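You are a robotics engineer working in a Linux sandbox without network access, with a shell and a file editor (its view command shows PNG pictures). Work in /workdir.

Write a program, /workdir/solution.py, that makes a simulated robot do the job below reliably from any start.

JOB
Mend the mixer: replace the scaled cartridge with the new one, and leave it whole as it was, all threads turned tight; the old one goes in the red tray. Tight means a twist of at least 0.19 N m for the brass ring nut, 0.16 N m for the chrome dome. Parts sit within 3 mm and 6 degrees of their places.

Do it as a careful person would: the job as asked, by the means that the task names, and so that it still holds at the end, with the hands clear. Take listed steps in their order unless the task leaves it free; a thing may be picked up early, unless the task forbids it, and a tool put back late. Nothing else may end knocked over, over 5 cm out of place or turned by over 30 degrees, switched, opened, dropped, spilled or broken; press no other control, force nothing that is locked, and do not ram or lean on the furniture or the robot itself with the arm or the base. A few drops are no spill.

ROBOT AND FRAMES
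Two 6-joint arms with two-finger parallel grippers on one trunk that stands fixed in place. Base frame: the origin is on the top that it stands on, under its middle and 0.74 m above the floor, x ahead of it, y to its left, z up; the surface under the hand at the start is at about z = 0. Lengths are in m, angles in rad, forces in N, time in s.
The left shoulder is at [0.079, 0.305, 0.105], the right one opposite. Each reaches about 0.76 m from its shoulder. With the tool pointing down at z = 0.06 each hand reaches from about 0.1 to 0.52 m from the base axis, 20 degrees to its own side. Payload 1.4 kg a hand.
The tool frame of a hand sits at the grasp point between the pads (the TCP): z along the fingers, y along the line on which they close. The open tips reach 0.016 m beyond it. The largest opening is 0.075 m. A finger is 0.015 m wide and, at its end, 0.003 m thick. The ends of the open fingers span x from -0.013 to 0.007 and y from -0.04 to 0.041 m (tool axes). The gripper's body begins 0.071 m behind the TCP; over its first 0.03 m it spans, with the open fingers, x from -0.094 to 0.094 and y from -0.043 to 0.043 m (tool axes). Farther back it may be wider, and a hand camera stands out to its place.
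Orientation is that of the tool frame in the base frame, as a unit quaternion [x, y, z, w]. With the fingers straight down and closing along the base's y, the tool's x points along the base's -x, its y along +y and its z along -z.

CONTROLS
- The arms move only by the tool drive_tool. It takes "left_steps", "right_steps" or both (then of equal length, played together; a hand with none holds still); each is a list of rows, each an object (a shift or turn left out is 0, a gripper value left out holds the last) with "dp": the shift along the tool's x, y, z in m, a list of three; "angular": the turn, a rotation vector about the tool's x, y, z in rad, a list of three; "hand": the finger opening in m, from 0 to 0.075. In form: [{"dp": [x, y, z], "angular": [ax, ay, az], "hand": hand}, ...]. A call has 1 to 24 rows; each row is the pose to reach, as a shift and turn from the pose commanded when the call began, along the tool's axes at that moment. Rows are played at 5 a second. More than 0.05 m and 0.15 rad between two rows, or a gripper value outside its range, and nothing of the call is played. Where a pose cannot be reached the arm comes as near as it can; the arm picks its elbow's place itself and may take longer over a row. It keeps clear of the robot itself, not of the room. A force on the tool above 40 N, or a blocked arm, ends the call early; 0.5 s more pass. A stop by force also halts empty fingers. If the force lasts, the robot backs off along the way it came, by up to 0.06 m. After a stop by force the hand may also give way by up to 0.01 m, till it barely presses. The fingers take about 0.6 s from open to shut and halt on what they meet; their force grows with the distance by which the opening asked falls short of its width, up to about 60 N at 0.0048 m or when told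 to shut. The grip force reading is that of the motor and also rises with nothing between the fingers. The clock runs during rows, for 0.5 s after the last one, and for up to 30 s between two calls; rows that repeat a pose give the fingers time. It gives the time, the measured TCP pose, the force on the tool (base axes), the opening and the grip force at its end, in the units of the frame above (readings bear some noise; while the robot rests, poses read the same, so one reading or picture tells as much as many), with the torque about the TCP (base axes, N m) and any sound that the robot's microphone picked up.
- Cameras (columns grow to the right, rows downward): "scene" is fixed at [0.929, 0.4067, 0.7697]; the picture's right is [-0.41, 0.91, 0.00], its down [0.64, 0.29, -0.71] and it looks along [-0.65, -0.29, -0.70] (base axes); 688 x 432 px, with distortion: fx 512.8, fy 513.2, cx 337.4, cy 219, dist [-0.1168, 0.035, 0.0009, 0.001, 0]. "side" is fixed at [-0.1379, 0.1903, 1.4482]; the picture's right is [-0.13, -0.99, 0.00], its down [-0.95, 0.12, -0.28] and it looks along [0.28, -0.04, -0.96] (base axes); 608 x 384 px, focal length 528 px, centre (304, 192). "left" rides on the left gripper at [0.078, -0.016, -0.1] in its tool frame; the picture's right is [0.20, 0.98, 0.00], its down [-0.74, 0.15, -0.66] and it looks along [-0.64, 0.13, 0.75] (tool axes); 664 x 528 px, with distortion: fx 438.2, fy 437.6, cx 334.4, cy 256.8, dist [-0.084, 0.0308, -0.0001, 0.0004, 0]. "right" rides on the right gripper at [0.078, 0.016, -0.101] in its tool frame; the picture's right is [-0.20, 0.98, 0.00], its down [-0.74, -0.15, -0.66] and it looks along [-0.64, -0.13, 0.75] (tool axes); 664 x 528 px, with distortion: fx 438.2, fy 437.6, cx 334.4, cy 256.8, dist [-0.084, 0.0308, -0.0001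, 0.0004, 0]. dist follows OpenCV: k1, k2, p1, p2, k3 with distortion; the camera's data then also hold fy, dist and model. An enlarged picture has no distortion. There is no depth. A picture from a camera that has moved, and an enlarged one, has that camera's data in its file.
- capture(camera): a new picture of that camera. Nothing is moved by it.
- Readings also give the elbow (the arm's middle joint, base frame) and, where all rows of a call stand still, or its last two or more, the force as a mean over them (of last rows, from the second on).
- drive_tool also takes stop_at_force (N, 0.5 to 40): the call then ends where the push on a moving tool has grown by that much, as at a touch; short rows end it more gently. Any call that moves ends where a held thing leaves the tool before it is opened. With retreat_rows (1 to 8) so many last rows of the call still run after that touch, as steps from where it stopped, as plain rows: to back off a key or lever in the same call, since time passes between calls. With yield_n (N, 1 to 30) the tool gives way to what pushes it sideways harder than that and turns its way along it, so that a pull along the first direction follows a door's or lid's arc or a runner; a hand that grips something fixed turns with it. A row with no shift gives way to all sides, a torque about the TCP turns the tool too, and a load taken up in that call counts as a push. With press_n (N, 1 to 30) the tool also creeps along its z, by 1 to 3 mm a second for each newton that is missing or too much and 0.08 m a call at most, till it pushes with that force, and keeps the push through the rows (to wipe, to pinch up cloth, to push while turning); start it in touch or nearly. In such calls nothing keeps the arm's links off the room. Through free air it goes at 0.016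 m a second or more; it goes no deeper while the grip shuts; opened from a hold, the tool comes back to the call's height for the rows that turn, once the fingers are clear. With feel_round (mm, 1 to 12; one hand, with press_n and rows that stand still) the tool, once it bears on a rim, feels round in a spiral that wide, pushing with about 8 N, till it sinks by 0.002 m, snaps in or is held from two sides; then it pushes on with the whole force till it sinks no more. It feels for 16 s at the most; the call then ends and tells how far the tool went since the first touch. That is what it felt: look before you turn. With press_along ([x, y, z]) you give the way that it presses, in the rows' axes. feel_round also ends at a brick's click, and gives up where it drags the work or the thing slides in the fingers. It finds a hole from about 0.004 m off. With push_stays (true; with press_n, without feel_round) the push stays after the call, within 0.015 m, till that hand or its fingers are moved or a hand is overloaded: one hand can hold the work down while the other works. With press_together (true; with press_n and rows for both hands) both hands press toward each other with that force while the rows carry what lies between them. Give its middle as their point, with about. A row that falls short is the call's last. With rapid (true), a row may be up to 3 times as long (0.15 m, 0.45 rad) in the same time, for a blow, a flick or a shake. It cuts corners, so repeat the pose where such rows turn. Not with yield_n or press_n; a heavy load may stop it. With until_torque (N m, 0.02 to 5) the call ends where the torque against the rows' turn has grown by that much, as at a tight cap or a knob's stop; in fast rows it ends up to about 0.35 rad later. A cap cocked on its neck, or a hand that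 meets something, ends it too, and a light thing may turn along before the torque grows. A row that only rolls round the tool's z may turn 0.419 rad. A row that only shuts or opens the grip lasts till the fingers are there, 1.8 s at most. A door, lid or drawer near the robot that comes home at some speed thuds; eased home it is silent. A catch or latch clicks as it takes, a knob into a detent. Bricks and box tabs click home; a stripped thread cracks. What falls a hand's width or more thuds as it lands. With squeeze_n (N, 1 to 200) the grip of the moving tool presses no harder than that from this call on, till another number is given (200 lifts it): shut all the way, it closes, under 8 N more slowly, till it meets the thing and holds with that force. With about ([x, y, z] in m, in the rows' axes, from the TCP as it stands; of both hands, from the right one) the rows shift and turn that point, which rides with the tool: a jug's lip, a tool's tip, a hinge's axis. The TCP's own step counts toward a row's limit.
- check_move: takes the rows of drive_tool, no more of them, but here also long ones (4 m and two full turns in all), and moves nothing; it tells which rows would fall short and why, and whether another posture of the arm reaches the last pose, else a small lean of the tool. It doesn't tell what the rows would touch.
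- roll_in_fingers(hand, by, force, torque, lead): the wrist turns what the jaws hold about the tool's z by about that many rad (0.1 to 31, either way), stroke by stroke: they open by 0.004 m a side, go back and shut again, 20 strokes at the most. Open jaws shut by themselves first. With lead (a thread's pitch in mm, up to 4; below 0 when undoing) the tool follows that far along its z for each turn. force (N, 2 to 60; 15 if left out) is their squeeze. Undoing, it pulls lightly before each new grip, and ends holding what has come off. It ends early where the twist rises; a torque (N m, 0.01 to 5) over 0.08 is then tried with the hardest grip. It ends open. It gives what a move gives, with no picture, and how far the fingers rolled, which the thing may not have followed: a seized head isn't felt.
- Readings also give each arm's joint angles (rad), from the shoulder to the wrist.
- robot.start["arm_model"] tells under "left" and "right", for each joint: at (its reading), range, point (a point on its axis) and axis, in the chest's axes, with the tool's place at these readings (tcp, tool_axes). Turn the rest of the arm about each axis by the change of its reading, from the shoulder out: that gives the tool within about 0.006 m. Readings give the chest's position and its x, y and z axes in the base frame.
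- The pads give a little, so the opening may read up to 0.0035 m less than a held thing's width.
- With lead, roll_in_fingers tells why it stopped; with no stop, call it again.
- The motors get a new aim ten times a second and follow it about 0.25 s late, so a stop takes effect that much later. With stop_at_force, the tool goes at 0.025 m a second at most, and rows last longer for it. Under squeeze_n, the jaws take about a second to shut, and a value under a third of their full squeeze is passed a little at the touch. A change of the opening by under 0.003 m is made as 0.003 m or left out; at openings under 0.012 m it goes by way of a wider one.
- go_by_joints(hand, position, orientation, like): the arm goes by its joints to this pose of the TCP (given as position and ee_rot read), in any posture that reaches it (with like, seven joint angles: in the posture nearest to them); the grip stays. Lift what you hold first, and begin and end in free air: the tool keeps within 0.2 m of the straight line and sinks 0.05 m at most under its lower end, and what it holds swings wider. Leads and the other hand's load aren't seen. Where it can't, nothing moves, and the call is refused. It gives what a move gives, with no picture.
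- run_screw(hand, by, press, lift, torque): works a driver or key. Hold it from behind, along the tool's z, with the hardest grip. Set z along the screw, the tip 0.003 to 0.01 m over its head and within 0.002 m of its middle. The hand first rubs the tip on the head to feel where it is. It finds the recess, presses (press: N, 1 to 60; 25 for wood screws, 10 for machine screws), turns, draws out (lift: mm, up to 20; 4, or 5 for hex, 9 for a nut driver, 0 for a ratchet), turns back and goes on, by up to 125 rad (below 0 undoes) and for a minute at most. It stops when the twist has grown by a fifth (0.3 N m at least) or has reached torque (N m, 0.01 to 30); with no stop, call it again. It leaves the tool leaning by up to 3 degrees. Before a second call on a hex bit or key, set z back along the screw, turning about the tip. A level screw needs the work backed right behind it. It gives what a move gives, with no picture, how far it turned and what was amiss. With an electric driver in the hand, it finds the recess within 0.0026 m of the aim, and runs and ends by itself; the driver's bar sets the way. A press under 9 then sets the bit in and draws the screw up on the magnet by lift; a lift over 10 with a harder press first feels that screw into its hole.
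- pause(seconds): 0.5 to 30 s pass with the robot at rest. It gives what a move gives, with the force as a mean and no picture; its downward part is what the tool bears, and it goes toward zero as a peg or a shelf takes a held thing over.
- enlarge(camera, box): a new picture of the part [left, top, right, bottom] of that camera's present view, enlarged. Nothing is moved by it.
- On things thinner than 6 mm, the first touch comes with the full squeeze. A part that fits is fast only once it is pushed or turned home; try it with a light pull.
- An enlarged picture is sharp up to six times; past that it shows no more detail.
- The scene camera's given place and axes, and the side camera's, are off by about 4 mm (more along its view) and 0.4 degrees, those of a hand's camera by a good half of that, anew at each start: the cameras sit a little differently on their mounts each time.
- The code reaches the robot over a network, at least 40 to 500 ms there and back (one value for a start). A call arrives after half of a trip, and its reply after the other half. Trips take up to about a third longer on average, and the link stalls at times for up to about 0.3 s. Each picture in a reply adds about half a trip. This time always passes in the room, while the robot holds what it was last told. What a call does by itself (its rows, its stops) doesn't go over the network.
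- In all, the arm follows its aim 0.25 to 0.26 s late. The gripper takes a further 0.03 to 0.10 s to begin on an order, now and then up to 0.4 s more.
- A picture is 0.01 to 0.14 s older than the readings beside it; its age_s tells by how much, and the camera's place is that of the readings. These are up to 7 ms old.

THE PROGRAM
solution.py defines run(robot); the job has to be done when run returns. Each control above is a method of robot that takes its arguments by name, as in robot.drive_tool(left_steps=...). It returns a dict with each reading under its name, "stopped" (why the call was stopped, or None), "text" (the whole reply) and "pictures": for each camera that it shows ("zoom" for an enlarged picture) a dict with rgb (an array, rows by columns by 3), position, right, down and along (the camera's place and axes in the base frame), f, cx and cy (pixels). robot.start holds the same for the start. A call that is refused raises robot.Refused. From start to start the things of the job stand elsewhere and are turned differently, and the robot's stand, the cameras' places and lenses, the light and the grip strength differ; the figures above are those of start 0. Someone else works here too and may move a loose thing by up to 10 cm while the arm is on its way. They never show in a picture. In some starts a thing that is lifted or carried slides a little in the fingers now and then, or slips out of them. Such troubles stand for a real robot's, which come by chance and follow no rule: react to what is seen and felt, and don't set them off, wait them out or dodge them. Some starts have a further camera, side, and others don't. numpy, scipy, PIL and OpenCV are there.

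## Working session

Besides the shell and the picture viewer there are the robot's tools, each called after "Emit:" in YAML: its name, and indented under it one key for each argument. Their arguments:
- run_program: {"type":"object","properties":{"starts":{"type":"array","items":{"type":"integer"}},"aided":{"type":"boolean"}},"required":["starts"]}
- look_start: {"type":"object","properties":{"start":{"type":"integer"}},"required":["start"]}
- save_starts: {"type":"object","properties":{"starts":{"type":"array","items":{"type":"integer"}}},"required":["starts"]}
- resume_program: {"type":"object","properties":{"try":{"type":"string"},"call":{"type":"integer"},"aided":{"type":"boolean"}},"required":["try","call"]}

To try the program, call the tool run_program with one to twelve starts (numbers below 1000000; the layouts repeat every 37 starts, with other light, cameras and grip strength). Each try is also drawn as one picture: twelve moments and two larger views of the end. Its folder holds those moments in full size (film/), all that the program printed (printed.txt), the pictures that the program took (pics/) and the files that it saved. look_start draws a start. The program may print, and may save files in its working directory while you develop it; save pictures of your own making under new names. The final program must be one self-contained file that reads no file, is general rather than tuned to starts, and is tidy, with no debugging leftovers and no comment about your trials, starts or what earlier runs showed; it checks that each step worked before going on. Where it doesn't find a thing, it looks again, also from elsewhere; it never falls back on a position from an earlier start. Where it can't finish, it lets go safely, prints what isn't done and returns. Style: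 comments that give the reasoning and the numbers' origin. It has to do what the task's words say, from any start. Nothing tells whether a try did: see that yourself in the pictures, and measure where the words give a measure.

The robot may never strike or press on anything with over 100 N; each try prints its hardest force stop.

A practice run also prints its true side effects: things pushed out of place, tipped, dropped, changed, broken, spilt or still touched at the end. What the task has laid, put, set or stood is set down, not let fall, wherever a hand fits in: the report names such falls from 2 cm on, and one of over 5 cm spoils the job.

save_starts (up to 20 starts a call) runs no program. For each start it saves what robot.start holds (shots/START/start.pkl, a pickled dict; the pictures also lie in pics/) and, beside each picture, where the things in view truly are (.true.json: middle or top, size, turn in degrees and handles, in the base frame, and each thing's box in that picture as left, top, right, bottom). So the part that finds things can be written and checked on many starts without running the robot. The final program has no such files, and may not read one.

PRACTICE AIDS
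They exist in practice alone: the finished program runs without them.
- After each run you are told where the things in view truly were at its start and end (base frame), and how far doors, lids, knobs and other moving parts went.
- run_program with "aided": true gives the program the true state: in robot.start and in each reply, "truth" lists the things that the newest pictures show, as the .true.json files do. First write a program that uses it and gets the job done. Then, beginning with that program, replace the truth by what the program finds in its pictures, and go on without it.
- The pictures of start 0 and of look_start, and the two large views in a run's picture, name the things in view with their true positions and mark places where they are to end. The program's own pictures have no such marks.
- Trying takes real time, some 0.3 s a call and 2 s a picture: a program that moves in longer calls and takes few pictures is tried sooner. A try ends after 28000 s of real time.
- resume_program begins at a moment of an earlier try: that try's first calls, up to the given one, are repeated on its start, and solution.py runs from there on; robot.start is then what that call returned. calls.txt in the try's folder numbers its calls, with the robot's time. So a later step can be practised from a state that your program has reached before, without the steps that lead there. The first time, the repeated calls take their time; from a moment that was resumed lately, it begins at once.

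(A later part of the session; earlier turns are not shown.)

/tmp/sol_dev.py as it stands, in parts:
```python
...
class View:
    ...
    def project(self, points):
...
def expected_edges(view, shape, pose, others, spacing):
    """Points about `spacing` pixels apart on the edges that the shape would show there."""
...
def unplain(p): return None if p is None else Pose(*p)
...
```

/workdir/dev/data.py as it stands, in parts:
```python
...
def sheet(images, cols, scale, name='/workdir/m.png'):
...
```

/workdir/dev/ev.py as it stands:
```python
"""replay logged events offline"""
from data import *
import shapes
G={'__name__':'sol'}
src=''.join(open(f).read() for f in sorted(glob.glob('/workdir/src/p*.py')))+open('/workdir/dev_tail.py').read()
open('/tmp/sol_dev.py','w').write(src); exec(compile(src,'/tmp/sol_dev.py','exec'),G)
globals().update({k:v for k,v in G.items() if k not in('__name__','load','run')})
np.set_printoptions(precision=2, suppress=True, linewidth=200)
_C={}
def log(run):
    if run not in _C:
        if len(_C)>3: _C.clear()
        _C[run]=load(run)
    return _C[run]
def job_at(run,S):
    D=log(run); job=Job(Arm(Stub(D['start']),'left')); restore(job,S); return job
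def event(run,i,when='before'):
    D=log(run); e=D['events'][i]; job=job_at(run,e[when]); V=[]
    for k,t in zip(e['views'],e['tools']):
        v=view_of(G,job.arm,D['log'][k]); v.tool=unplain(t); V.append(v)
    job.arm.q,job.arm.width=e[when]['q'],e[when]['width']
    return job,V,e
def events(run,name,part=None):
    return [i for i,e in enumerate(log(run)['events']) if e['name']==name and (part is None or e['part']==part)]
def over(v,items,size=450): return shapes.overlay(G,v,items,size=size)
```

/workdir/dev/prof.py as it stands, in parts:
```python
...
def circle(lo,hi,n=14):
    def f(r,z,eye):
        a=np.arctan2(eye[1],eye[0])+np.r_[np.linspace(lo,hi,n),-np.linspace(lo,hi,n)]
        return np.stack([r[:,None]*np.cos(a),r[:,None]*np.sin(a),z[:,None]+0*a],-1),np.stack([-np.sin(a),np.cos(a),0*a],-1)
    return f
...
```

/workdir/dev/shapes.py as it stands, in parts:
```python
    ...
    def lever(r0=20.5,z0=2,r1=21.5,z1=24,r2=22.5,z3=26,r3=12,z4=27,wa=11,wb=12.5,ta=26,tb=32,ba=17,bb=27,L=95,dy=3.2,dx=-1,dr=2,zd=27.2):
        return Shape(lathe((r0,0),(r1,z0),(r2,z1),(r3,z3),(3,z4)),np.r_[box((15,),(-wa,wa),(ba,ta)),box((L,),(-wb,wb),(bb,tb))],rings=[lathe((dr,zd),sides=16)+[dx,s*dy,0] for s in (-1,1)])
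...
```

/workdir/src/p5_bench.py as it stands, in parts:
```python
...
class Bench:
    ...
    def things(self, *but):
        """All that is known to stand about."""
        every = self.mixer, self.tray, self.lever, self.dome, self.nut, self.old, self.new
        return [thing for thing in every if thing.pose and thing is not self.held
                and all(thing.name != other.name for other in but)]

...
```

```bash
cd /workdir; for s in 142 145; do echo "#### $s"; grep -v "measure_held\|is_clear\|press from\|closed w" runs/039_start$s/notes.txt | cut -c1-190 | sed -n '5,200p'; done
```

```text
#### 142
[ 53]    ! heard: pop
[ 58]   RECOVER toss w=53.3 z=109 true lever d=[ -74.2 -135.2   -1. ] yaw=6 tilt=124
[ 85] == tossed true lever d=[ -53.2 -165.7   10. ] yaw=-37 tilt=0
[ 85] == fetch lever t=None cpu=15
[ 85]   pick lever pad [ 0.  -0.  14.7] z [-3.4 -0.  -9.4] access 1.00
[ 89]   e4 measure lever v21 False [0.15] mine d=[-103.2 -125.    10. ] yaw=-14 tilt=0 | true lever d=[ -53.2 -165.7   10. ] yaw=-37 tilt=0
[ 99]   e5 places lever v25 10 [] d=[ -69.1 -157.2   25.9] ; d=[-73.3 -25.   30.7] ; d=[-346.3 -200.6   15.9] | true lever d=[ -53.2 -165.7   10. ] yaw=-37 tilt=0
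[105]   e6 recognise lever v28 0.51 [] mine d=[ -54.1 -167.6   10.2] yaw=-38 tilt=4 | true lever d=[ -53.2 -165.7   10. ] yaw=-37 tilt=0
[105]   pick lever pad [-0.   0.  14.7] z [-3.4 -0.  -9.4] access 1.00
[109]   e7 measure lever v29 True [0.7] mine d=[ -52.4 -164.8    9.6] yaw=-37 tilt=0 | true lever d=[ -53.2 -165.7   10. ] yaw=-37 tilt=0
[113] == fetched true lever d=[ -52.5 -164.6   57. ] yaw=-35 tilt=1
[118]   RECOVER toss w=0.0 z=129 true lever d=[ -55.3 -138.     2. ] yaw=51 tilt=176
[122] == tossed true lever d=[ -55.3 -138.     2. ] yaw=51 tilt=176
[122] == fetch lever t=None cpu=33
[132]   e8 places lever v33 9 [] d=[ -73.5 -157.    25.9] ; d=[-39.3   9.8  28.2] ; d=[-340.1 -201.5   15.9] | true lever d=[ -55.3 -138.     2. ] yaw=51 tilt=176
[138]   e9 recognise lever v36 0.65 [] mine d=[ -52.9 -135.5   38.6] yaw=50 tilt=174 | true lever d=[ -55.3 -138.     2. ] yaw=51 tilt=176
[138]   pick lever pad [ 0. -0. 11.] z [-4.  -0.   9.2] access 1.00
[142]   e10 measure lever v37 True [0.66] mine d=[ -53.1 -137.2   36.1] yaw=49 tilt=176 | true lever d=[ -55.3 -138.     2. ] yaw=51 tilt=176
[158]   pick lever pad [-0. -0. 11.] z [ 4.8 -0.   8.8] access 1.00
[163]   e13 measure lever v39 True [0.67] mine d=[-109.2 -123.    40.2] yaw=-13 tilt=180 | true lever d=[-106.9 -123.1    2. ] yaw=-13 tilt=178
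[168]   drag slant 2.64 True
[182]   dragged True mine d=[-103.2 -125.    10. ] yaw=-179 tilt=0 true lever d=[ -92.  -125.9   10. ] yaw=-177 tilt=0
[182]   pick lever pad [-0.   0.  14.7] z [ 3.4  0.  -9.4] access 1.00
[187]   e15 measure lever v41 True [0.63] mine d=[ -92.1 -126.6   10. ] yaw=-177 tilt=0 | true lever d=[ -92.  -125.9   10. ] yaw=-177 tilt=0
[203]   pick lever pad [ 0.   0.  14.7] z [-3.4  0.  -9.4] access 1.00
[208]   MOVED lever [ 60. -22.   0.] true lever d=[ -51.1 -168.2   10. ] yaw=62 tilt=0 hand [229.7  31.8 186.5]
[209]   e18 measure lever v43 False [0.04] mine d=[-103.1 -153.7   10. ] yaw=46 tilt=0 | true lever d=[ -51.1 -168.2   10. ] yaw=62 tilt=0
[219]   e19 places lever v47 7 [] d=[ -64.7 -193.7   25.9] ; d=[-80.8 -33.5  29.6] ; d=[-341.6 -201.9   15.9] | true lever d=[ -51.1 -168.2   10. ] yaw=62 tilt=0
[226]   e20 recognise lever v50 0.72 [] mine d=[ -51.  -168.3   12.3] yaw=63 tilt=1 | true lever d=[ -51.1 -168.2   10. ] yaw=62 tilt=0
[226]   pick lever pad [-0.  -0.  18.1] z [-2.   0.  -9.8] access 0.56
[231]   e21 measure lever v51 True [0.63] mine d=[ -50.3 -169.4    9.6] yaw=62 tilt=0 | true lever d=[ -51.1 -168.2   10. ] yaw=62 tilt=0
[238] == fetched true lever d=[ -51.1 -168.2   59. ] yaw=62 tilt=0
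[243]   RECOVER toss w=0.0 z=112 true lever d=[ -17.8 -175.6   10. ] yaw=-65 tilt=0
[247] == tossed true lever d=[ -17.8 -175.6   10. ] yaw=-65 tilt=0
[247] == fetch lever t=None cpu=65
[257]   e22 places lever v55 9 [] d=[ -30.8 -156.4   25.9] ; d=[-61.3 -34.2  31.4] ; d=[-344.8 -198.6   15.9] | true lever d=[ -17.8 -175.6   10. ] yaw=-65 tilt=0
[263]   e23 recognise lever v58 0.37 [] mine d=[ -21.1 -176.2   19.1] yaw=-73 tilt=15 | true lever d=[ -17.8 -175.6   10. ] yaw=-65 tilt=0
[269]   e24 recognise lever v61 0.32 [] mine d=[-42.1  18.1  69.1] yaw=2 tilt=91 | true lever d=[ -17.8 -175.6   10. ] yaw=-65 tilt=0
[269]   pick lever pad [-0.  -0.  14.7] z [-3.4  0.  -9.4] access 1.00
[274]   e25 measure lever v62 True [0.4] mine d=[ -17.1 -169.4   18.7] yaw=-67 tilt=16 | true lever d=[ -17.8 -175.6   10. ] yaw=-65 tilt=0
[279]    ! stopped in row 3 (left hand): the held thing left the tool; the commanded pose is now the measured one
[279]   RECOVER a move ended early: stopped in row 3 (left hand): the held thing left the tool; the commanded pose is now the measured one w=0.0 z=66 true lever d=[  -6.2 -185.4   10. ] yaw=
[292]   e26 places lever v66 7 [] d=[ -18.7 -167.6   25.9] ; d=[-347.1 -210.2   15.9] ; d=[-96.8 -17.9  27.6] | true lever d=[  -6.2 -185.4   10. ] yaw=-64 tilt=0
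[298]   e27 recognise lever v69 0.65 [] mine d=[  -4.7 -186.8    9.5] yaw=-63 tilt=1 | true lever d=[  -6.2 -185.4   10. ] yaw=-64 tilt=0
[298]   pick lever pad [ 0.   0.  14.7] z [-3.4  0.  -9.4] access 1.00
[302]   e28 measure lever v70 True [0.75] mine d=[  -4.5 -183.7    8.5] yaw=-64 tilt=0 | true lever d=[  -6.2 -185.4   10. ] yaw=-64 tilt=0
[306] == fetched true lever d=[  -6.7 -184.1   57. ] yaw=-63 tilt=0
#### 145
[ 53]    ! heard: pop
[ 57]   RECOVER toss w=0.0 z=163 true lever d=[  34.1 -167.8   10. ] yaw=-56 tilt=0
[ 61] == tossed true lever d=[  34.1 -167.8   10. ] yaw=-56 tilt=0
[ 61] == fetch lever t=None cpu=16
[ 70]   e3 places lever v23 16 [] d=[  19.8 -148.8   25.9] ; d=[-344.2 -202.1   15.9] ; d=[-63.2 -34.   35.9] | true lever d=[  34.1 -167.8   10. ] yaw=-56 tilt=0
[ 77]   e4 recognise lever v26 0.63 [] mine d=[  34.2 -165.9   11.4] yaw=-57 tilt=2 | true lever d=[  34.1 -167.8   10. ] yaw=-56 tilt=0
[ 77]   pick lever pad [ 0.   0.  14.7] z [-3.4  0.  -9.4] access 1.00
[ 81]   e5 measure lever v27 True [0.68] mine d=[  33.9 -167.1    9.5] yaw=-56 tilt=0 | true lever d=[  34.1 -167.8   10. ] yaw=-56 tilt=0
[ 86] == fetched true lever d=[  31.6 -167.2   56. ] yaw=-57 tilt=0
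[ 90]   RECOVER toss w=0.0 z=108 true lever d=[ -45.8 -163.6   10. ] yaw=-33 tilt=0
[ 94] == tossed true lever d=[ -45.8 -163.6   10. ] yaw=-33 tilt=0
[ 94] == fetch lever t=None cpu=32
[103]   e6 places lever v31 10 [] d=[ -62.5 -154.5   25.9] ; d=[-348.7 -204.5   15.9] ; d=[-65.1 -33.2  35.7] | true lever d=[ -45.8 -163.6   10. ] yaw=-33 tilt=0
[110]   e7 recognise lever v34 0.63 [] mine d=[ -44.3 -164.     8.8] yaw=-33 tilt=1 | true lever d=[ -45.8 -163.6   10. ] yaw=-33 tilt=0
[110]   pick lever pad [-0.   0.  14.7] z [-3.4  0.  -9.4] access 1.00
[115]   e8 measure lever v35 True [0.77] mine d=[ -44.7 -164.     9.6] yaw=-32 tilt=0 | true lever d=[ -45.8 -163.6   10. ] yaw=-33 tilt=0
[119] == fetched true lever d=[ -46.8 -162.6   58. ] yaw=-33 tilt=0
[124]   RECOVER toss w=0.0 z=119 true lever d=[ -88.3 -154.6    2. ] yaw=7 tilt=177
[128] == tossed true lever d=[ -88.3 -154.6    2. ] yaw=7 tilt=177
[128] == fetch lever t=None cpu=50
[138]   e9 places lever v39 8 [] d=[-128.  -153.4   21. ] ; d=[-348.6 -198.1   15.9] ; d=[-54.7 -35.7  35. ] | true lever d=[ -88.3 -154.6    2. ] yaw=7 tilt=177
[144]   e10 recognise lever v42 0.49 [] mine d=[ -83.6 -153.     6.5] yaw=10 tilt=15 | true lever d=[ -88.3 -154.6    2. ] yaw=7 tilt=177
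[147]    ! left hand out of reach, approached as far as the arm can: row 7 (row 7: the arm would meet the robot's body; s
[147]   RECOVER a move ended early: out of reach w=74.9 z=236 -
[159]   e11 places lever v47 9 [] d=[-127.9 -155.4   21. ] ; d=[-348.2 -197.7   15.9] ; d=[-54.6 -35.7  35. ] | true lever d=[ -88.3 -154.6    2. ] yaw=7 tilt=177
[166]   e12 recognise lever v50 0.47 [] mine d=[ -87.6 -151.4   40.4] yaw=10 tilt=175 | true lever d=[ -88.3 -154.6    2. ] yaw=7 tilt=177
[169]    ! left hand out of reach, approached as far as the arm can: row 7 (row 7: the arm would meet the robot's body; s
[169]   RECOVER a move ended early: out of reach w=74.9 z=230 -
[181]   e13 places lever v55 11 [] d=[ -97.8 -156.    25.9] ; d=[-157.8 -151.    16. ] ; d=[-348.7 -198.5   15.9] | true lever d=[ -88.3 -154.6    2. ] yaw=7 tilt=177
[188]   e14 recognise lever v58 0.56 [] mine d=[ -87.2 -154.5   37.2] yaw=10 tilt=178 | true lever d=[ -88.3 -154.6    2. ] yaw=7 tilt=177
[188]   pick lever pad [ 0.  0. 11.] z [4.3 0.  9. ] access 1.00
[192]   e15 measure lever v59 True [0.59] mine d=[ -88.9 -156.    38.2] yaw=7 tilt=177 | true lever d=[ -88.3 -154.6    2. ] yaw=7 tilt=177
[197]   drag slant 2.70 True
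[212]   dragged True mine d=[-103.8 -131.1   10. ] yaw=180 tilt=0 true lever d=[ -93. -132.   10.] yaw=-180 tilt=0
[212]   pick lever pad [-0.   0.  14.7] z [ 3.4  0.  -9.4] access 1.00
[217]   e17 measure lever v61 True [0.55] mine d=[ -93.9 -132.9   10.7] yaw=-180 tilt=0 | true lever d=[ -93. -132.   10.] yaw=-180 tilt=0
[225]    ! stopped in row 5 (left hand): the held thing left the tool; the commanded pose is now the measured one
[225]   RECOVER a move ended early: stopped in row 5 (left hand): the held thing left the tool; the commanded pose is now the measured one w=0.0 z=191 true lever d=[ -93.  -131.4   10. ] yaw
[236]   e18 places lever v65 10 [] d=[ -75.5 -132.8   25.9] ; d=[-50.7 -36.   36. ] ; d=[-342.4 -195.2   15.9] | true lever d=[ -93.  -131.4   10. ] yaw=179 tilt=0
[243]   e19 recognise lever v68 0.66 [] mine d=[ -91.4 -132.9    7.6] yaw=178 tilt=4 | true lever d=[ -93.  -131.4   10. ] yaw=179 tilt=0
[243]   pick lever pad [ 0.   0.  14.7] z [ 3.4  0.  -9.4] access 1.00
[246]   MOVED lever [ 11. -65.   0.] true lever d=[ -81.8 -193.2   10. ] yaw=174 tilt=0 hand [231.5  64.9 220.8]
[247]   e20 measure lever v69 False [0.02] mine d=[ -91.7 -131.9   10. ] yaw=178 tilt=0 | true lever d=[ -81.8 -193.2   10. ] yaw=174 tilt=0
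[264]   e21 places lever v76 13 [] d=[ -64.5 -198.8   25.9] ; d=[-337.2 -199.3   15.9] ; d=[-63.3 -34.1  35.5] | true lever d=[ -81.8 -193.2   10. ] yaw=174 tilt=0
[270]   e22 recognise lever v79 0.58 [] mine d=[ -84.5 -196.    10.3] yaw=174 tilt=7 | true lever d=[ -81.8 -193.2   10. ] yaw=174 tilt=0
[270]   pick lever pad [ 0.  -0.  14.7] z [ 3.4 -0.  -9.4] access 1.00
[274]   e23 measure lever v80 True [0.71] mine d=[ -82.4 -195.4    9.9] yaw=175 tilt=0 | true lever d=[ -81.8 -193.2   10. ] yaw=174 tilt=0
[282]    ! stopped in row 5 (left hand): the held thing left the tool; the commanded pose is now the measured one
[282]   RECOVER a move ended early: stopped in row 5 (left hand): the held thing left the tool; the commanded pose is now the measured one w=0.0 z=189 true lever d=[-190.6 -123.3  -11. ] yaw
[294]   e24 places lever v84 9 [] d=[-144.8  -82.5   22.9] ; d=[-344.4 -204.2   15.9] ; d=[-150.6 -288.8   16. ] | true lever d=[-190.6 -123.3  -11. ] yaw=-133 tilt=169
[301]   e25 recognise lever v87 0.63 [] mine d=[-193.4 -124.8   28.2] yaw=-132 tilt=168 | true lever d=[-190.6 -123.3  -11. ] yaw=-133 tilt=169
[303]   pick lever pad [-0. -0. 11.] z [-2.  -0.   9.8] access 1.00
[307]   e26 measure lever v88 True [0.8] mine d=[-193.3 -125.    29.1] yaw=-131 tilt=169 | true lever d=[-190.6 -123.3  -11. ] yaw=-133 tilt=169
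[325]   pick lever pad [-0.  0. 11.] z [-3.4  0.   9.4] access 1.00
[330]   e29 measure lever v90 True [0.54] mine d=[-106.5 -130.3   40.7] yaw=-31 tilt=180 | true lever d=[-103.8 -131.     2. ] yaw=-30 tilt=177
[345]   pick lever pad [ 0.  0. 11.] z [4.8 0.  8.8] access 1.00
[350]   e32 measure lever v92 True [0.73] mine d=[-111.3 -128.6   40.2] yaw=-12 tilt=180 | true lever d=[-109.8 -127.5    3. ] yaw=-12 tilt=179
[355]   drag slant 2.64 True
[369]   dragged True mine d=[-103.8 -131.1   10. ] yaw=180 tilt=0 true lever d=[ -86.  -131.1   10. ] yaw=177 tilt=0
[369]   pick lever pad [-0.   0.  14.7] z [ 3.4  0.  -9.4] access 1.00
[374]   e34 measure lever v94 False [0.37] mine d=[-103.8 -131.1   10. ] yaw=180 tilt=0 | true lever d=[ -86.  -131.1   10. ] yaw=177 tilt=0
[384]   e35 places lever v98 13 [] d=[ -68.1 -133.4   25.9] ; d=[-342.3 -195.6   15.9] ; d=[-63.6 -34.   35.7] | true lever d=[ -86.  -131.1   10. ] yaw=177 tilt=0
[391]   e36 recognise lever v101 0.68 [] mine d=[ -87.  -132.1   11. ] yaw=177 tilt=3 | true lever d=[ -86.  -131.1   10. ] yaw=177 tilt=0
[391]   pick lever pad [-0.  -0.  14.7] z [ 3.4 -0.  -9.4] access 1.00
[395]   e37 measure lever v102 True [0.67] mine d=[ -85.9 -132.    10.6] yaw=178 tilt=0 | true lever d=[ -86.  -131.1   10. ] yaw=177 tilt=0
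[413]   pick lever pad [ 0.   0.  14.7] z [-3.4  0.  -9.4] access 1.00
[419]   e40 measure lever v104 True [0.69] mine d=[-102.1 -130.9   10.9] yaw=28 tilt=0 | true lever d=[-102.2 -129.1   10. ] yaw=28 tilt=0
[426] == fetched true lever d=[-102.5 -128.5   58. ] yaw=29 tilt=1
```

```bash
cd /workdir; grep -v "measure_held\|is_clear" runs/039_start146/notes.txt | cut -c1-200 | sed -n '5,42p'; grep -h -B3 "dragged" runs/039_start14*/notes.txt | grep "press from\|closed" | cut -c1-250; cd dev; cat > d44.py <<'E'
from ev import *
tiles=[]
for r,i in (('039_start142',23),('039_start145',10),('039_start146',events('039_start146','recognise','lever')[0])):
    job,V,e=event(r,i); p=unplain(e['result'][1]); print(e['args'])
    for v in V:
        im=v.rgb.copy()
        for u in v.project(expected_edges(v,job.lever.shape,p,job.things(job.lever),6)[0]): cv2.circle(im,(int(u[0]),int(u[1])),2,(255,0,255),-1)
        tiles.append(im)
sheet(tiles,3,0.55)
E
python d44.py
```

```text
[ 54]   closed w=44.1 true lever d=[ -0.   0. 136.] yaw=0 tilt=0
[ 55]    ! heard: pop
[ 59]   RECOVER toss w=0.0 z=120 true lever d=[  7.6 181.2  13. ] yaw=49 tilt=6
[ 63] == tossed true lever d=[  7.6 181.2  13. ] yaw=49 tilt=6
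[ 63] == fetch lever t=None cpu=15
[ 73]   e3 places lever v23 8 [] d=[ 10.9 183.6  29.9] ; d=[-48.9 126.7  25.9] ; d=[-290.3   88.4   15.9] | true lever d=[  7.6 181.2  13. ] yaw=49 tilt=6
[ 80]   e4 recognise lever v26 0.4 [] mine d=[ -0.7 190.6  19.7] yaw=58 tilt=2 | true lever d=[  7.6 181.2  13. ] yaw=49 tilt=6
[ 86]   e5 recognise lever v29 0.31 [] mine d=[  3.8 188.7  33.2] yaw=60 tilt=31 | true lever d=[  7.6 181.2  13. ] yaw=49 tilt=6
[ 86]   pick lever pad [-0.   0.  19.1] z [-4.8  0.  -8.8] access 0.08
[ 90]   e6 measure lever v30 True [0.42] mine d=[  6.6 182.9  12.9] yaw=49 tilt=0 | true lever d=[  7.6 181.2  13. ] yaw=49 tilt=6
[ 93]    ! stopped in row 2 (left hand): the force on the tool passed its limit at 54 N (the readings are from after the 
[ 93]   RECOVER a move ended early: stopped in row 2 (left hand): the force on the tool passed its limit at 54 N (the readings are from after the stop); the commanded pose is now the measured one w=70
[106]   e7 places lever v34 9 [] d=[ 11.6 184.7  29.9] ; d=[-48.4 120.6  25.9] ; d=[106.3 376.1  15.9] | true lever d=[  8.6 182.2  13. ] yaw=49 tilt=6
[113]   e8 recognise lever v37 0.41 [] mine d=[  7.5 185.   18.7] yaw=47 tilt=4 | true lever d=[  8.6 182.2  13. ] yaw=49 tilt=6
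[119]   e9 recognise lever v40 0.42 [] mine d=[ 11.8 183.8  38.8] yaw=48 tilt=150 | true lever d=[  8.6 182.2  13. ] yaw=49 tilt=6
[134]   e10 places lever v47 13 [] d=[ 11.5 183.9  29.9] ; d=[-48.6 123.4  25.9] ; d=[134.6 351.6  15.9] | true lever d=[  8.6 182.2  13. ] yaw=49 tilt=6
[141]   e11 recognise lever v50 0.48 [] mine d=[  5.8 183.8  13.3] yaw=48 tilt=9 | true lever d=[  8.6 182.2  13. ] yaw=49 tilt=6
[147]   e12 recognise lever v53 0.35 [] mine d=[  6.3 186.   11.7] yaw=46 tilt=16 | true lever d=[  8.6 182.2  13. ] yaw=49 tilt=6
[154]   e13 recognise lever v56 0.28 [] mine d=[120.2 349.4  28.3] yaw=165 tilt=94 | true lever d=[  8.6 182.2  13. ] yaw=49 tilt=6
[163]   e14 places lever v60 11 [] d=[  9.4 185.3  29.9] ; d=[-49.3 124.7  25.9] ; d=[-270.1   84.9   15.9] | true lever d=[  8.6 182.2  13. ] yaw=49 tilt=6
[169]   e15 recognise lever v63 0.37 [] mine d=[  6.  185.8  38.6] yaw=74 tilt=179 | true lever d=[  8.6 182.2  13. ] yaw=49 tilt=6
[176]   e16 recognise lever v66 0.47 [] mine d=[  9.  186.4  20.2] yaw=46 tilt=11 | true lever d=[  8.6 182.2  13. ] yaw=49 tilt=6
[181]    ! left hand out of reach, approached as far as the arm can: row 6 (row 6: the arm would meet the robot's body; s
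[181]   RECOVER a move ended early: out of reach w=74.9 z=248 -
[192]   e17 places lever v72 8 [] d=[ 11.1 185.1  29.9] ; d=[-49.  123.7  25.9] ; d=[-140.8    6.4   23.7] | true lever d=[  8.6 182.2  13. ] yaw=49 tilt=6
[198]   e18 recognise lever v75 0.38 [] mine d=[  0.3 192.2  20.9] yaw=59 tilt=1 | true lever d=[  8.6 182.2  13. ] yaw=49 tilt=6
[204]   e19 recognise lever v78 0.32 [] mine d=[ -2.2 180.4  44. ] yaw=47 tilt=173 | true lever d=[  8.6 182.2  13. ] yaw=49 tilt=6
[204]   pick lever pad [-0.   0.  14.1] z [-2.   0.  -9.8] access 0.13
[208]   e20 measure lever v79 True [0.53] mine d=[  7.5 184.5  13.9] yaw=51 tilt=0 | true lever d=[  8.6 182.2  13. ] yaw=49 tilt=6
[211]    ! stopped in row 2 (left hand): the force on the tool passed its limit at 48 N (the readings are from after the 
[211]   RECOVER a move ended early: stopped in row 2 (left hand): the force on the tool passed its limit at 48 N (the readings are from after the stop); the commanded pose is now the measured one w=70
[224]   e21 places lever v83 8 [] d=[ 11.  185.4  29.9] ; d=[-48.3 127.8  25.9] ; d=[-141.8  -13.5   22.5] | true lever d=[  7.6 183.2  13. ] yaw=49 tilt=6
[230]   e22 recognise lever v86 0.39 [] mine d=[  0.  193.4  20.6] yaw=59 tilt=2 | true lever d=[  7.6 183.2  13. ] yaw=49 tilt=6
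[236]   e23 recognise lever v89 0.35 [] mine d=[  0.9 189.6  36.3] yaw=59 tilt=31 | true lever d=[  7.6 183.2  13. ] yaw=49 tilt=6
[236]   pick lever pad [ 0.  -0.  14.7] z [-3.4 -0.  -9.4] access 0.15
[240]   e24 measure lever v90 True [0.53] mine d=[  7.2 185.7  14.2] yaw=51 tilt=0 | true lever d=[  7.6 183.2  13. ] yaw=49 tilt=6
[243]    ! stopped in row 2 (left hand): the force on the tool passed its limit at 54 N (the readings are from after the 
[243]   RECOVER a move ended early: stopped in row 2 (left hand): the force on the tool passed its limit at 54 N (the readings are from after the stop); the commanded pose is now the measured one w=70
[174]   closed w=44.2 true lever d=[ -40.  -122.9    4. ] yaw=-177 tilt=75
[179]   press from mine d=[ -99.6 -127.8   10. ] yaw=-179 tilt=0 | true lever d=[ -92.  -126.3   10. ] yaw=-178 tilt=0 -> short 4.2 lag 1.7 F=21.4 w=44.5 true lever d=[ -92.  -125.3   10. ] yaw=-178 tilt=1
[204]   closed w=44.1 true lever d=[ -40.9 -126.9    3. ] yaw=175 tilt=76
[209]   press from mine d=[ -99.5 -133.1   11.5] yaw=180 tilt=1 | true lever d=[ -93. -132.   10.] yaw=-180 tilt=0 -> short 3.9 lag 0.9 F=19.6 w=44.5 true lever d=[ -93. -132.   10.] yaw=-180 tilt=0
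[361]   closed w=44.1 true lever d=[ -35.  -128.4    2. ] yaw=179 tilt=74
[366]   press from mine d=[ -97.9 -133.9   11.1] yaw=-180 tilt=1 | true lever d=[ -86.  -130.7   10. ] yaw=178 tilt=0 -> short 6.4 lag 1.8 F=22.1 w=44.1 true lever d=[ -86.  -131.1   10. ] yaw=177 tilt=0
[array([0.3 , 0.03, 0.03])]
[array([0.2 , 0.04, 0.02])]
[array([0.35, 0.38, 0.03])]
```

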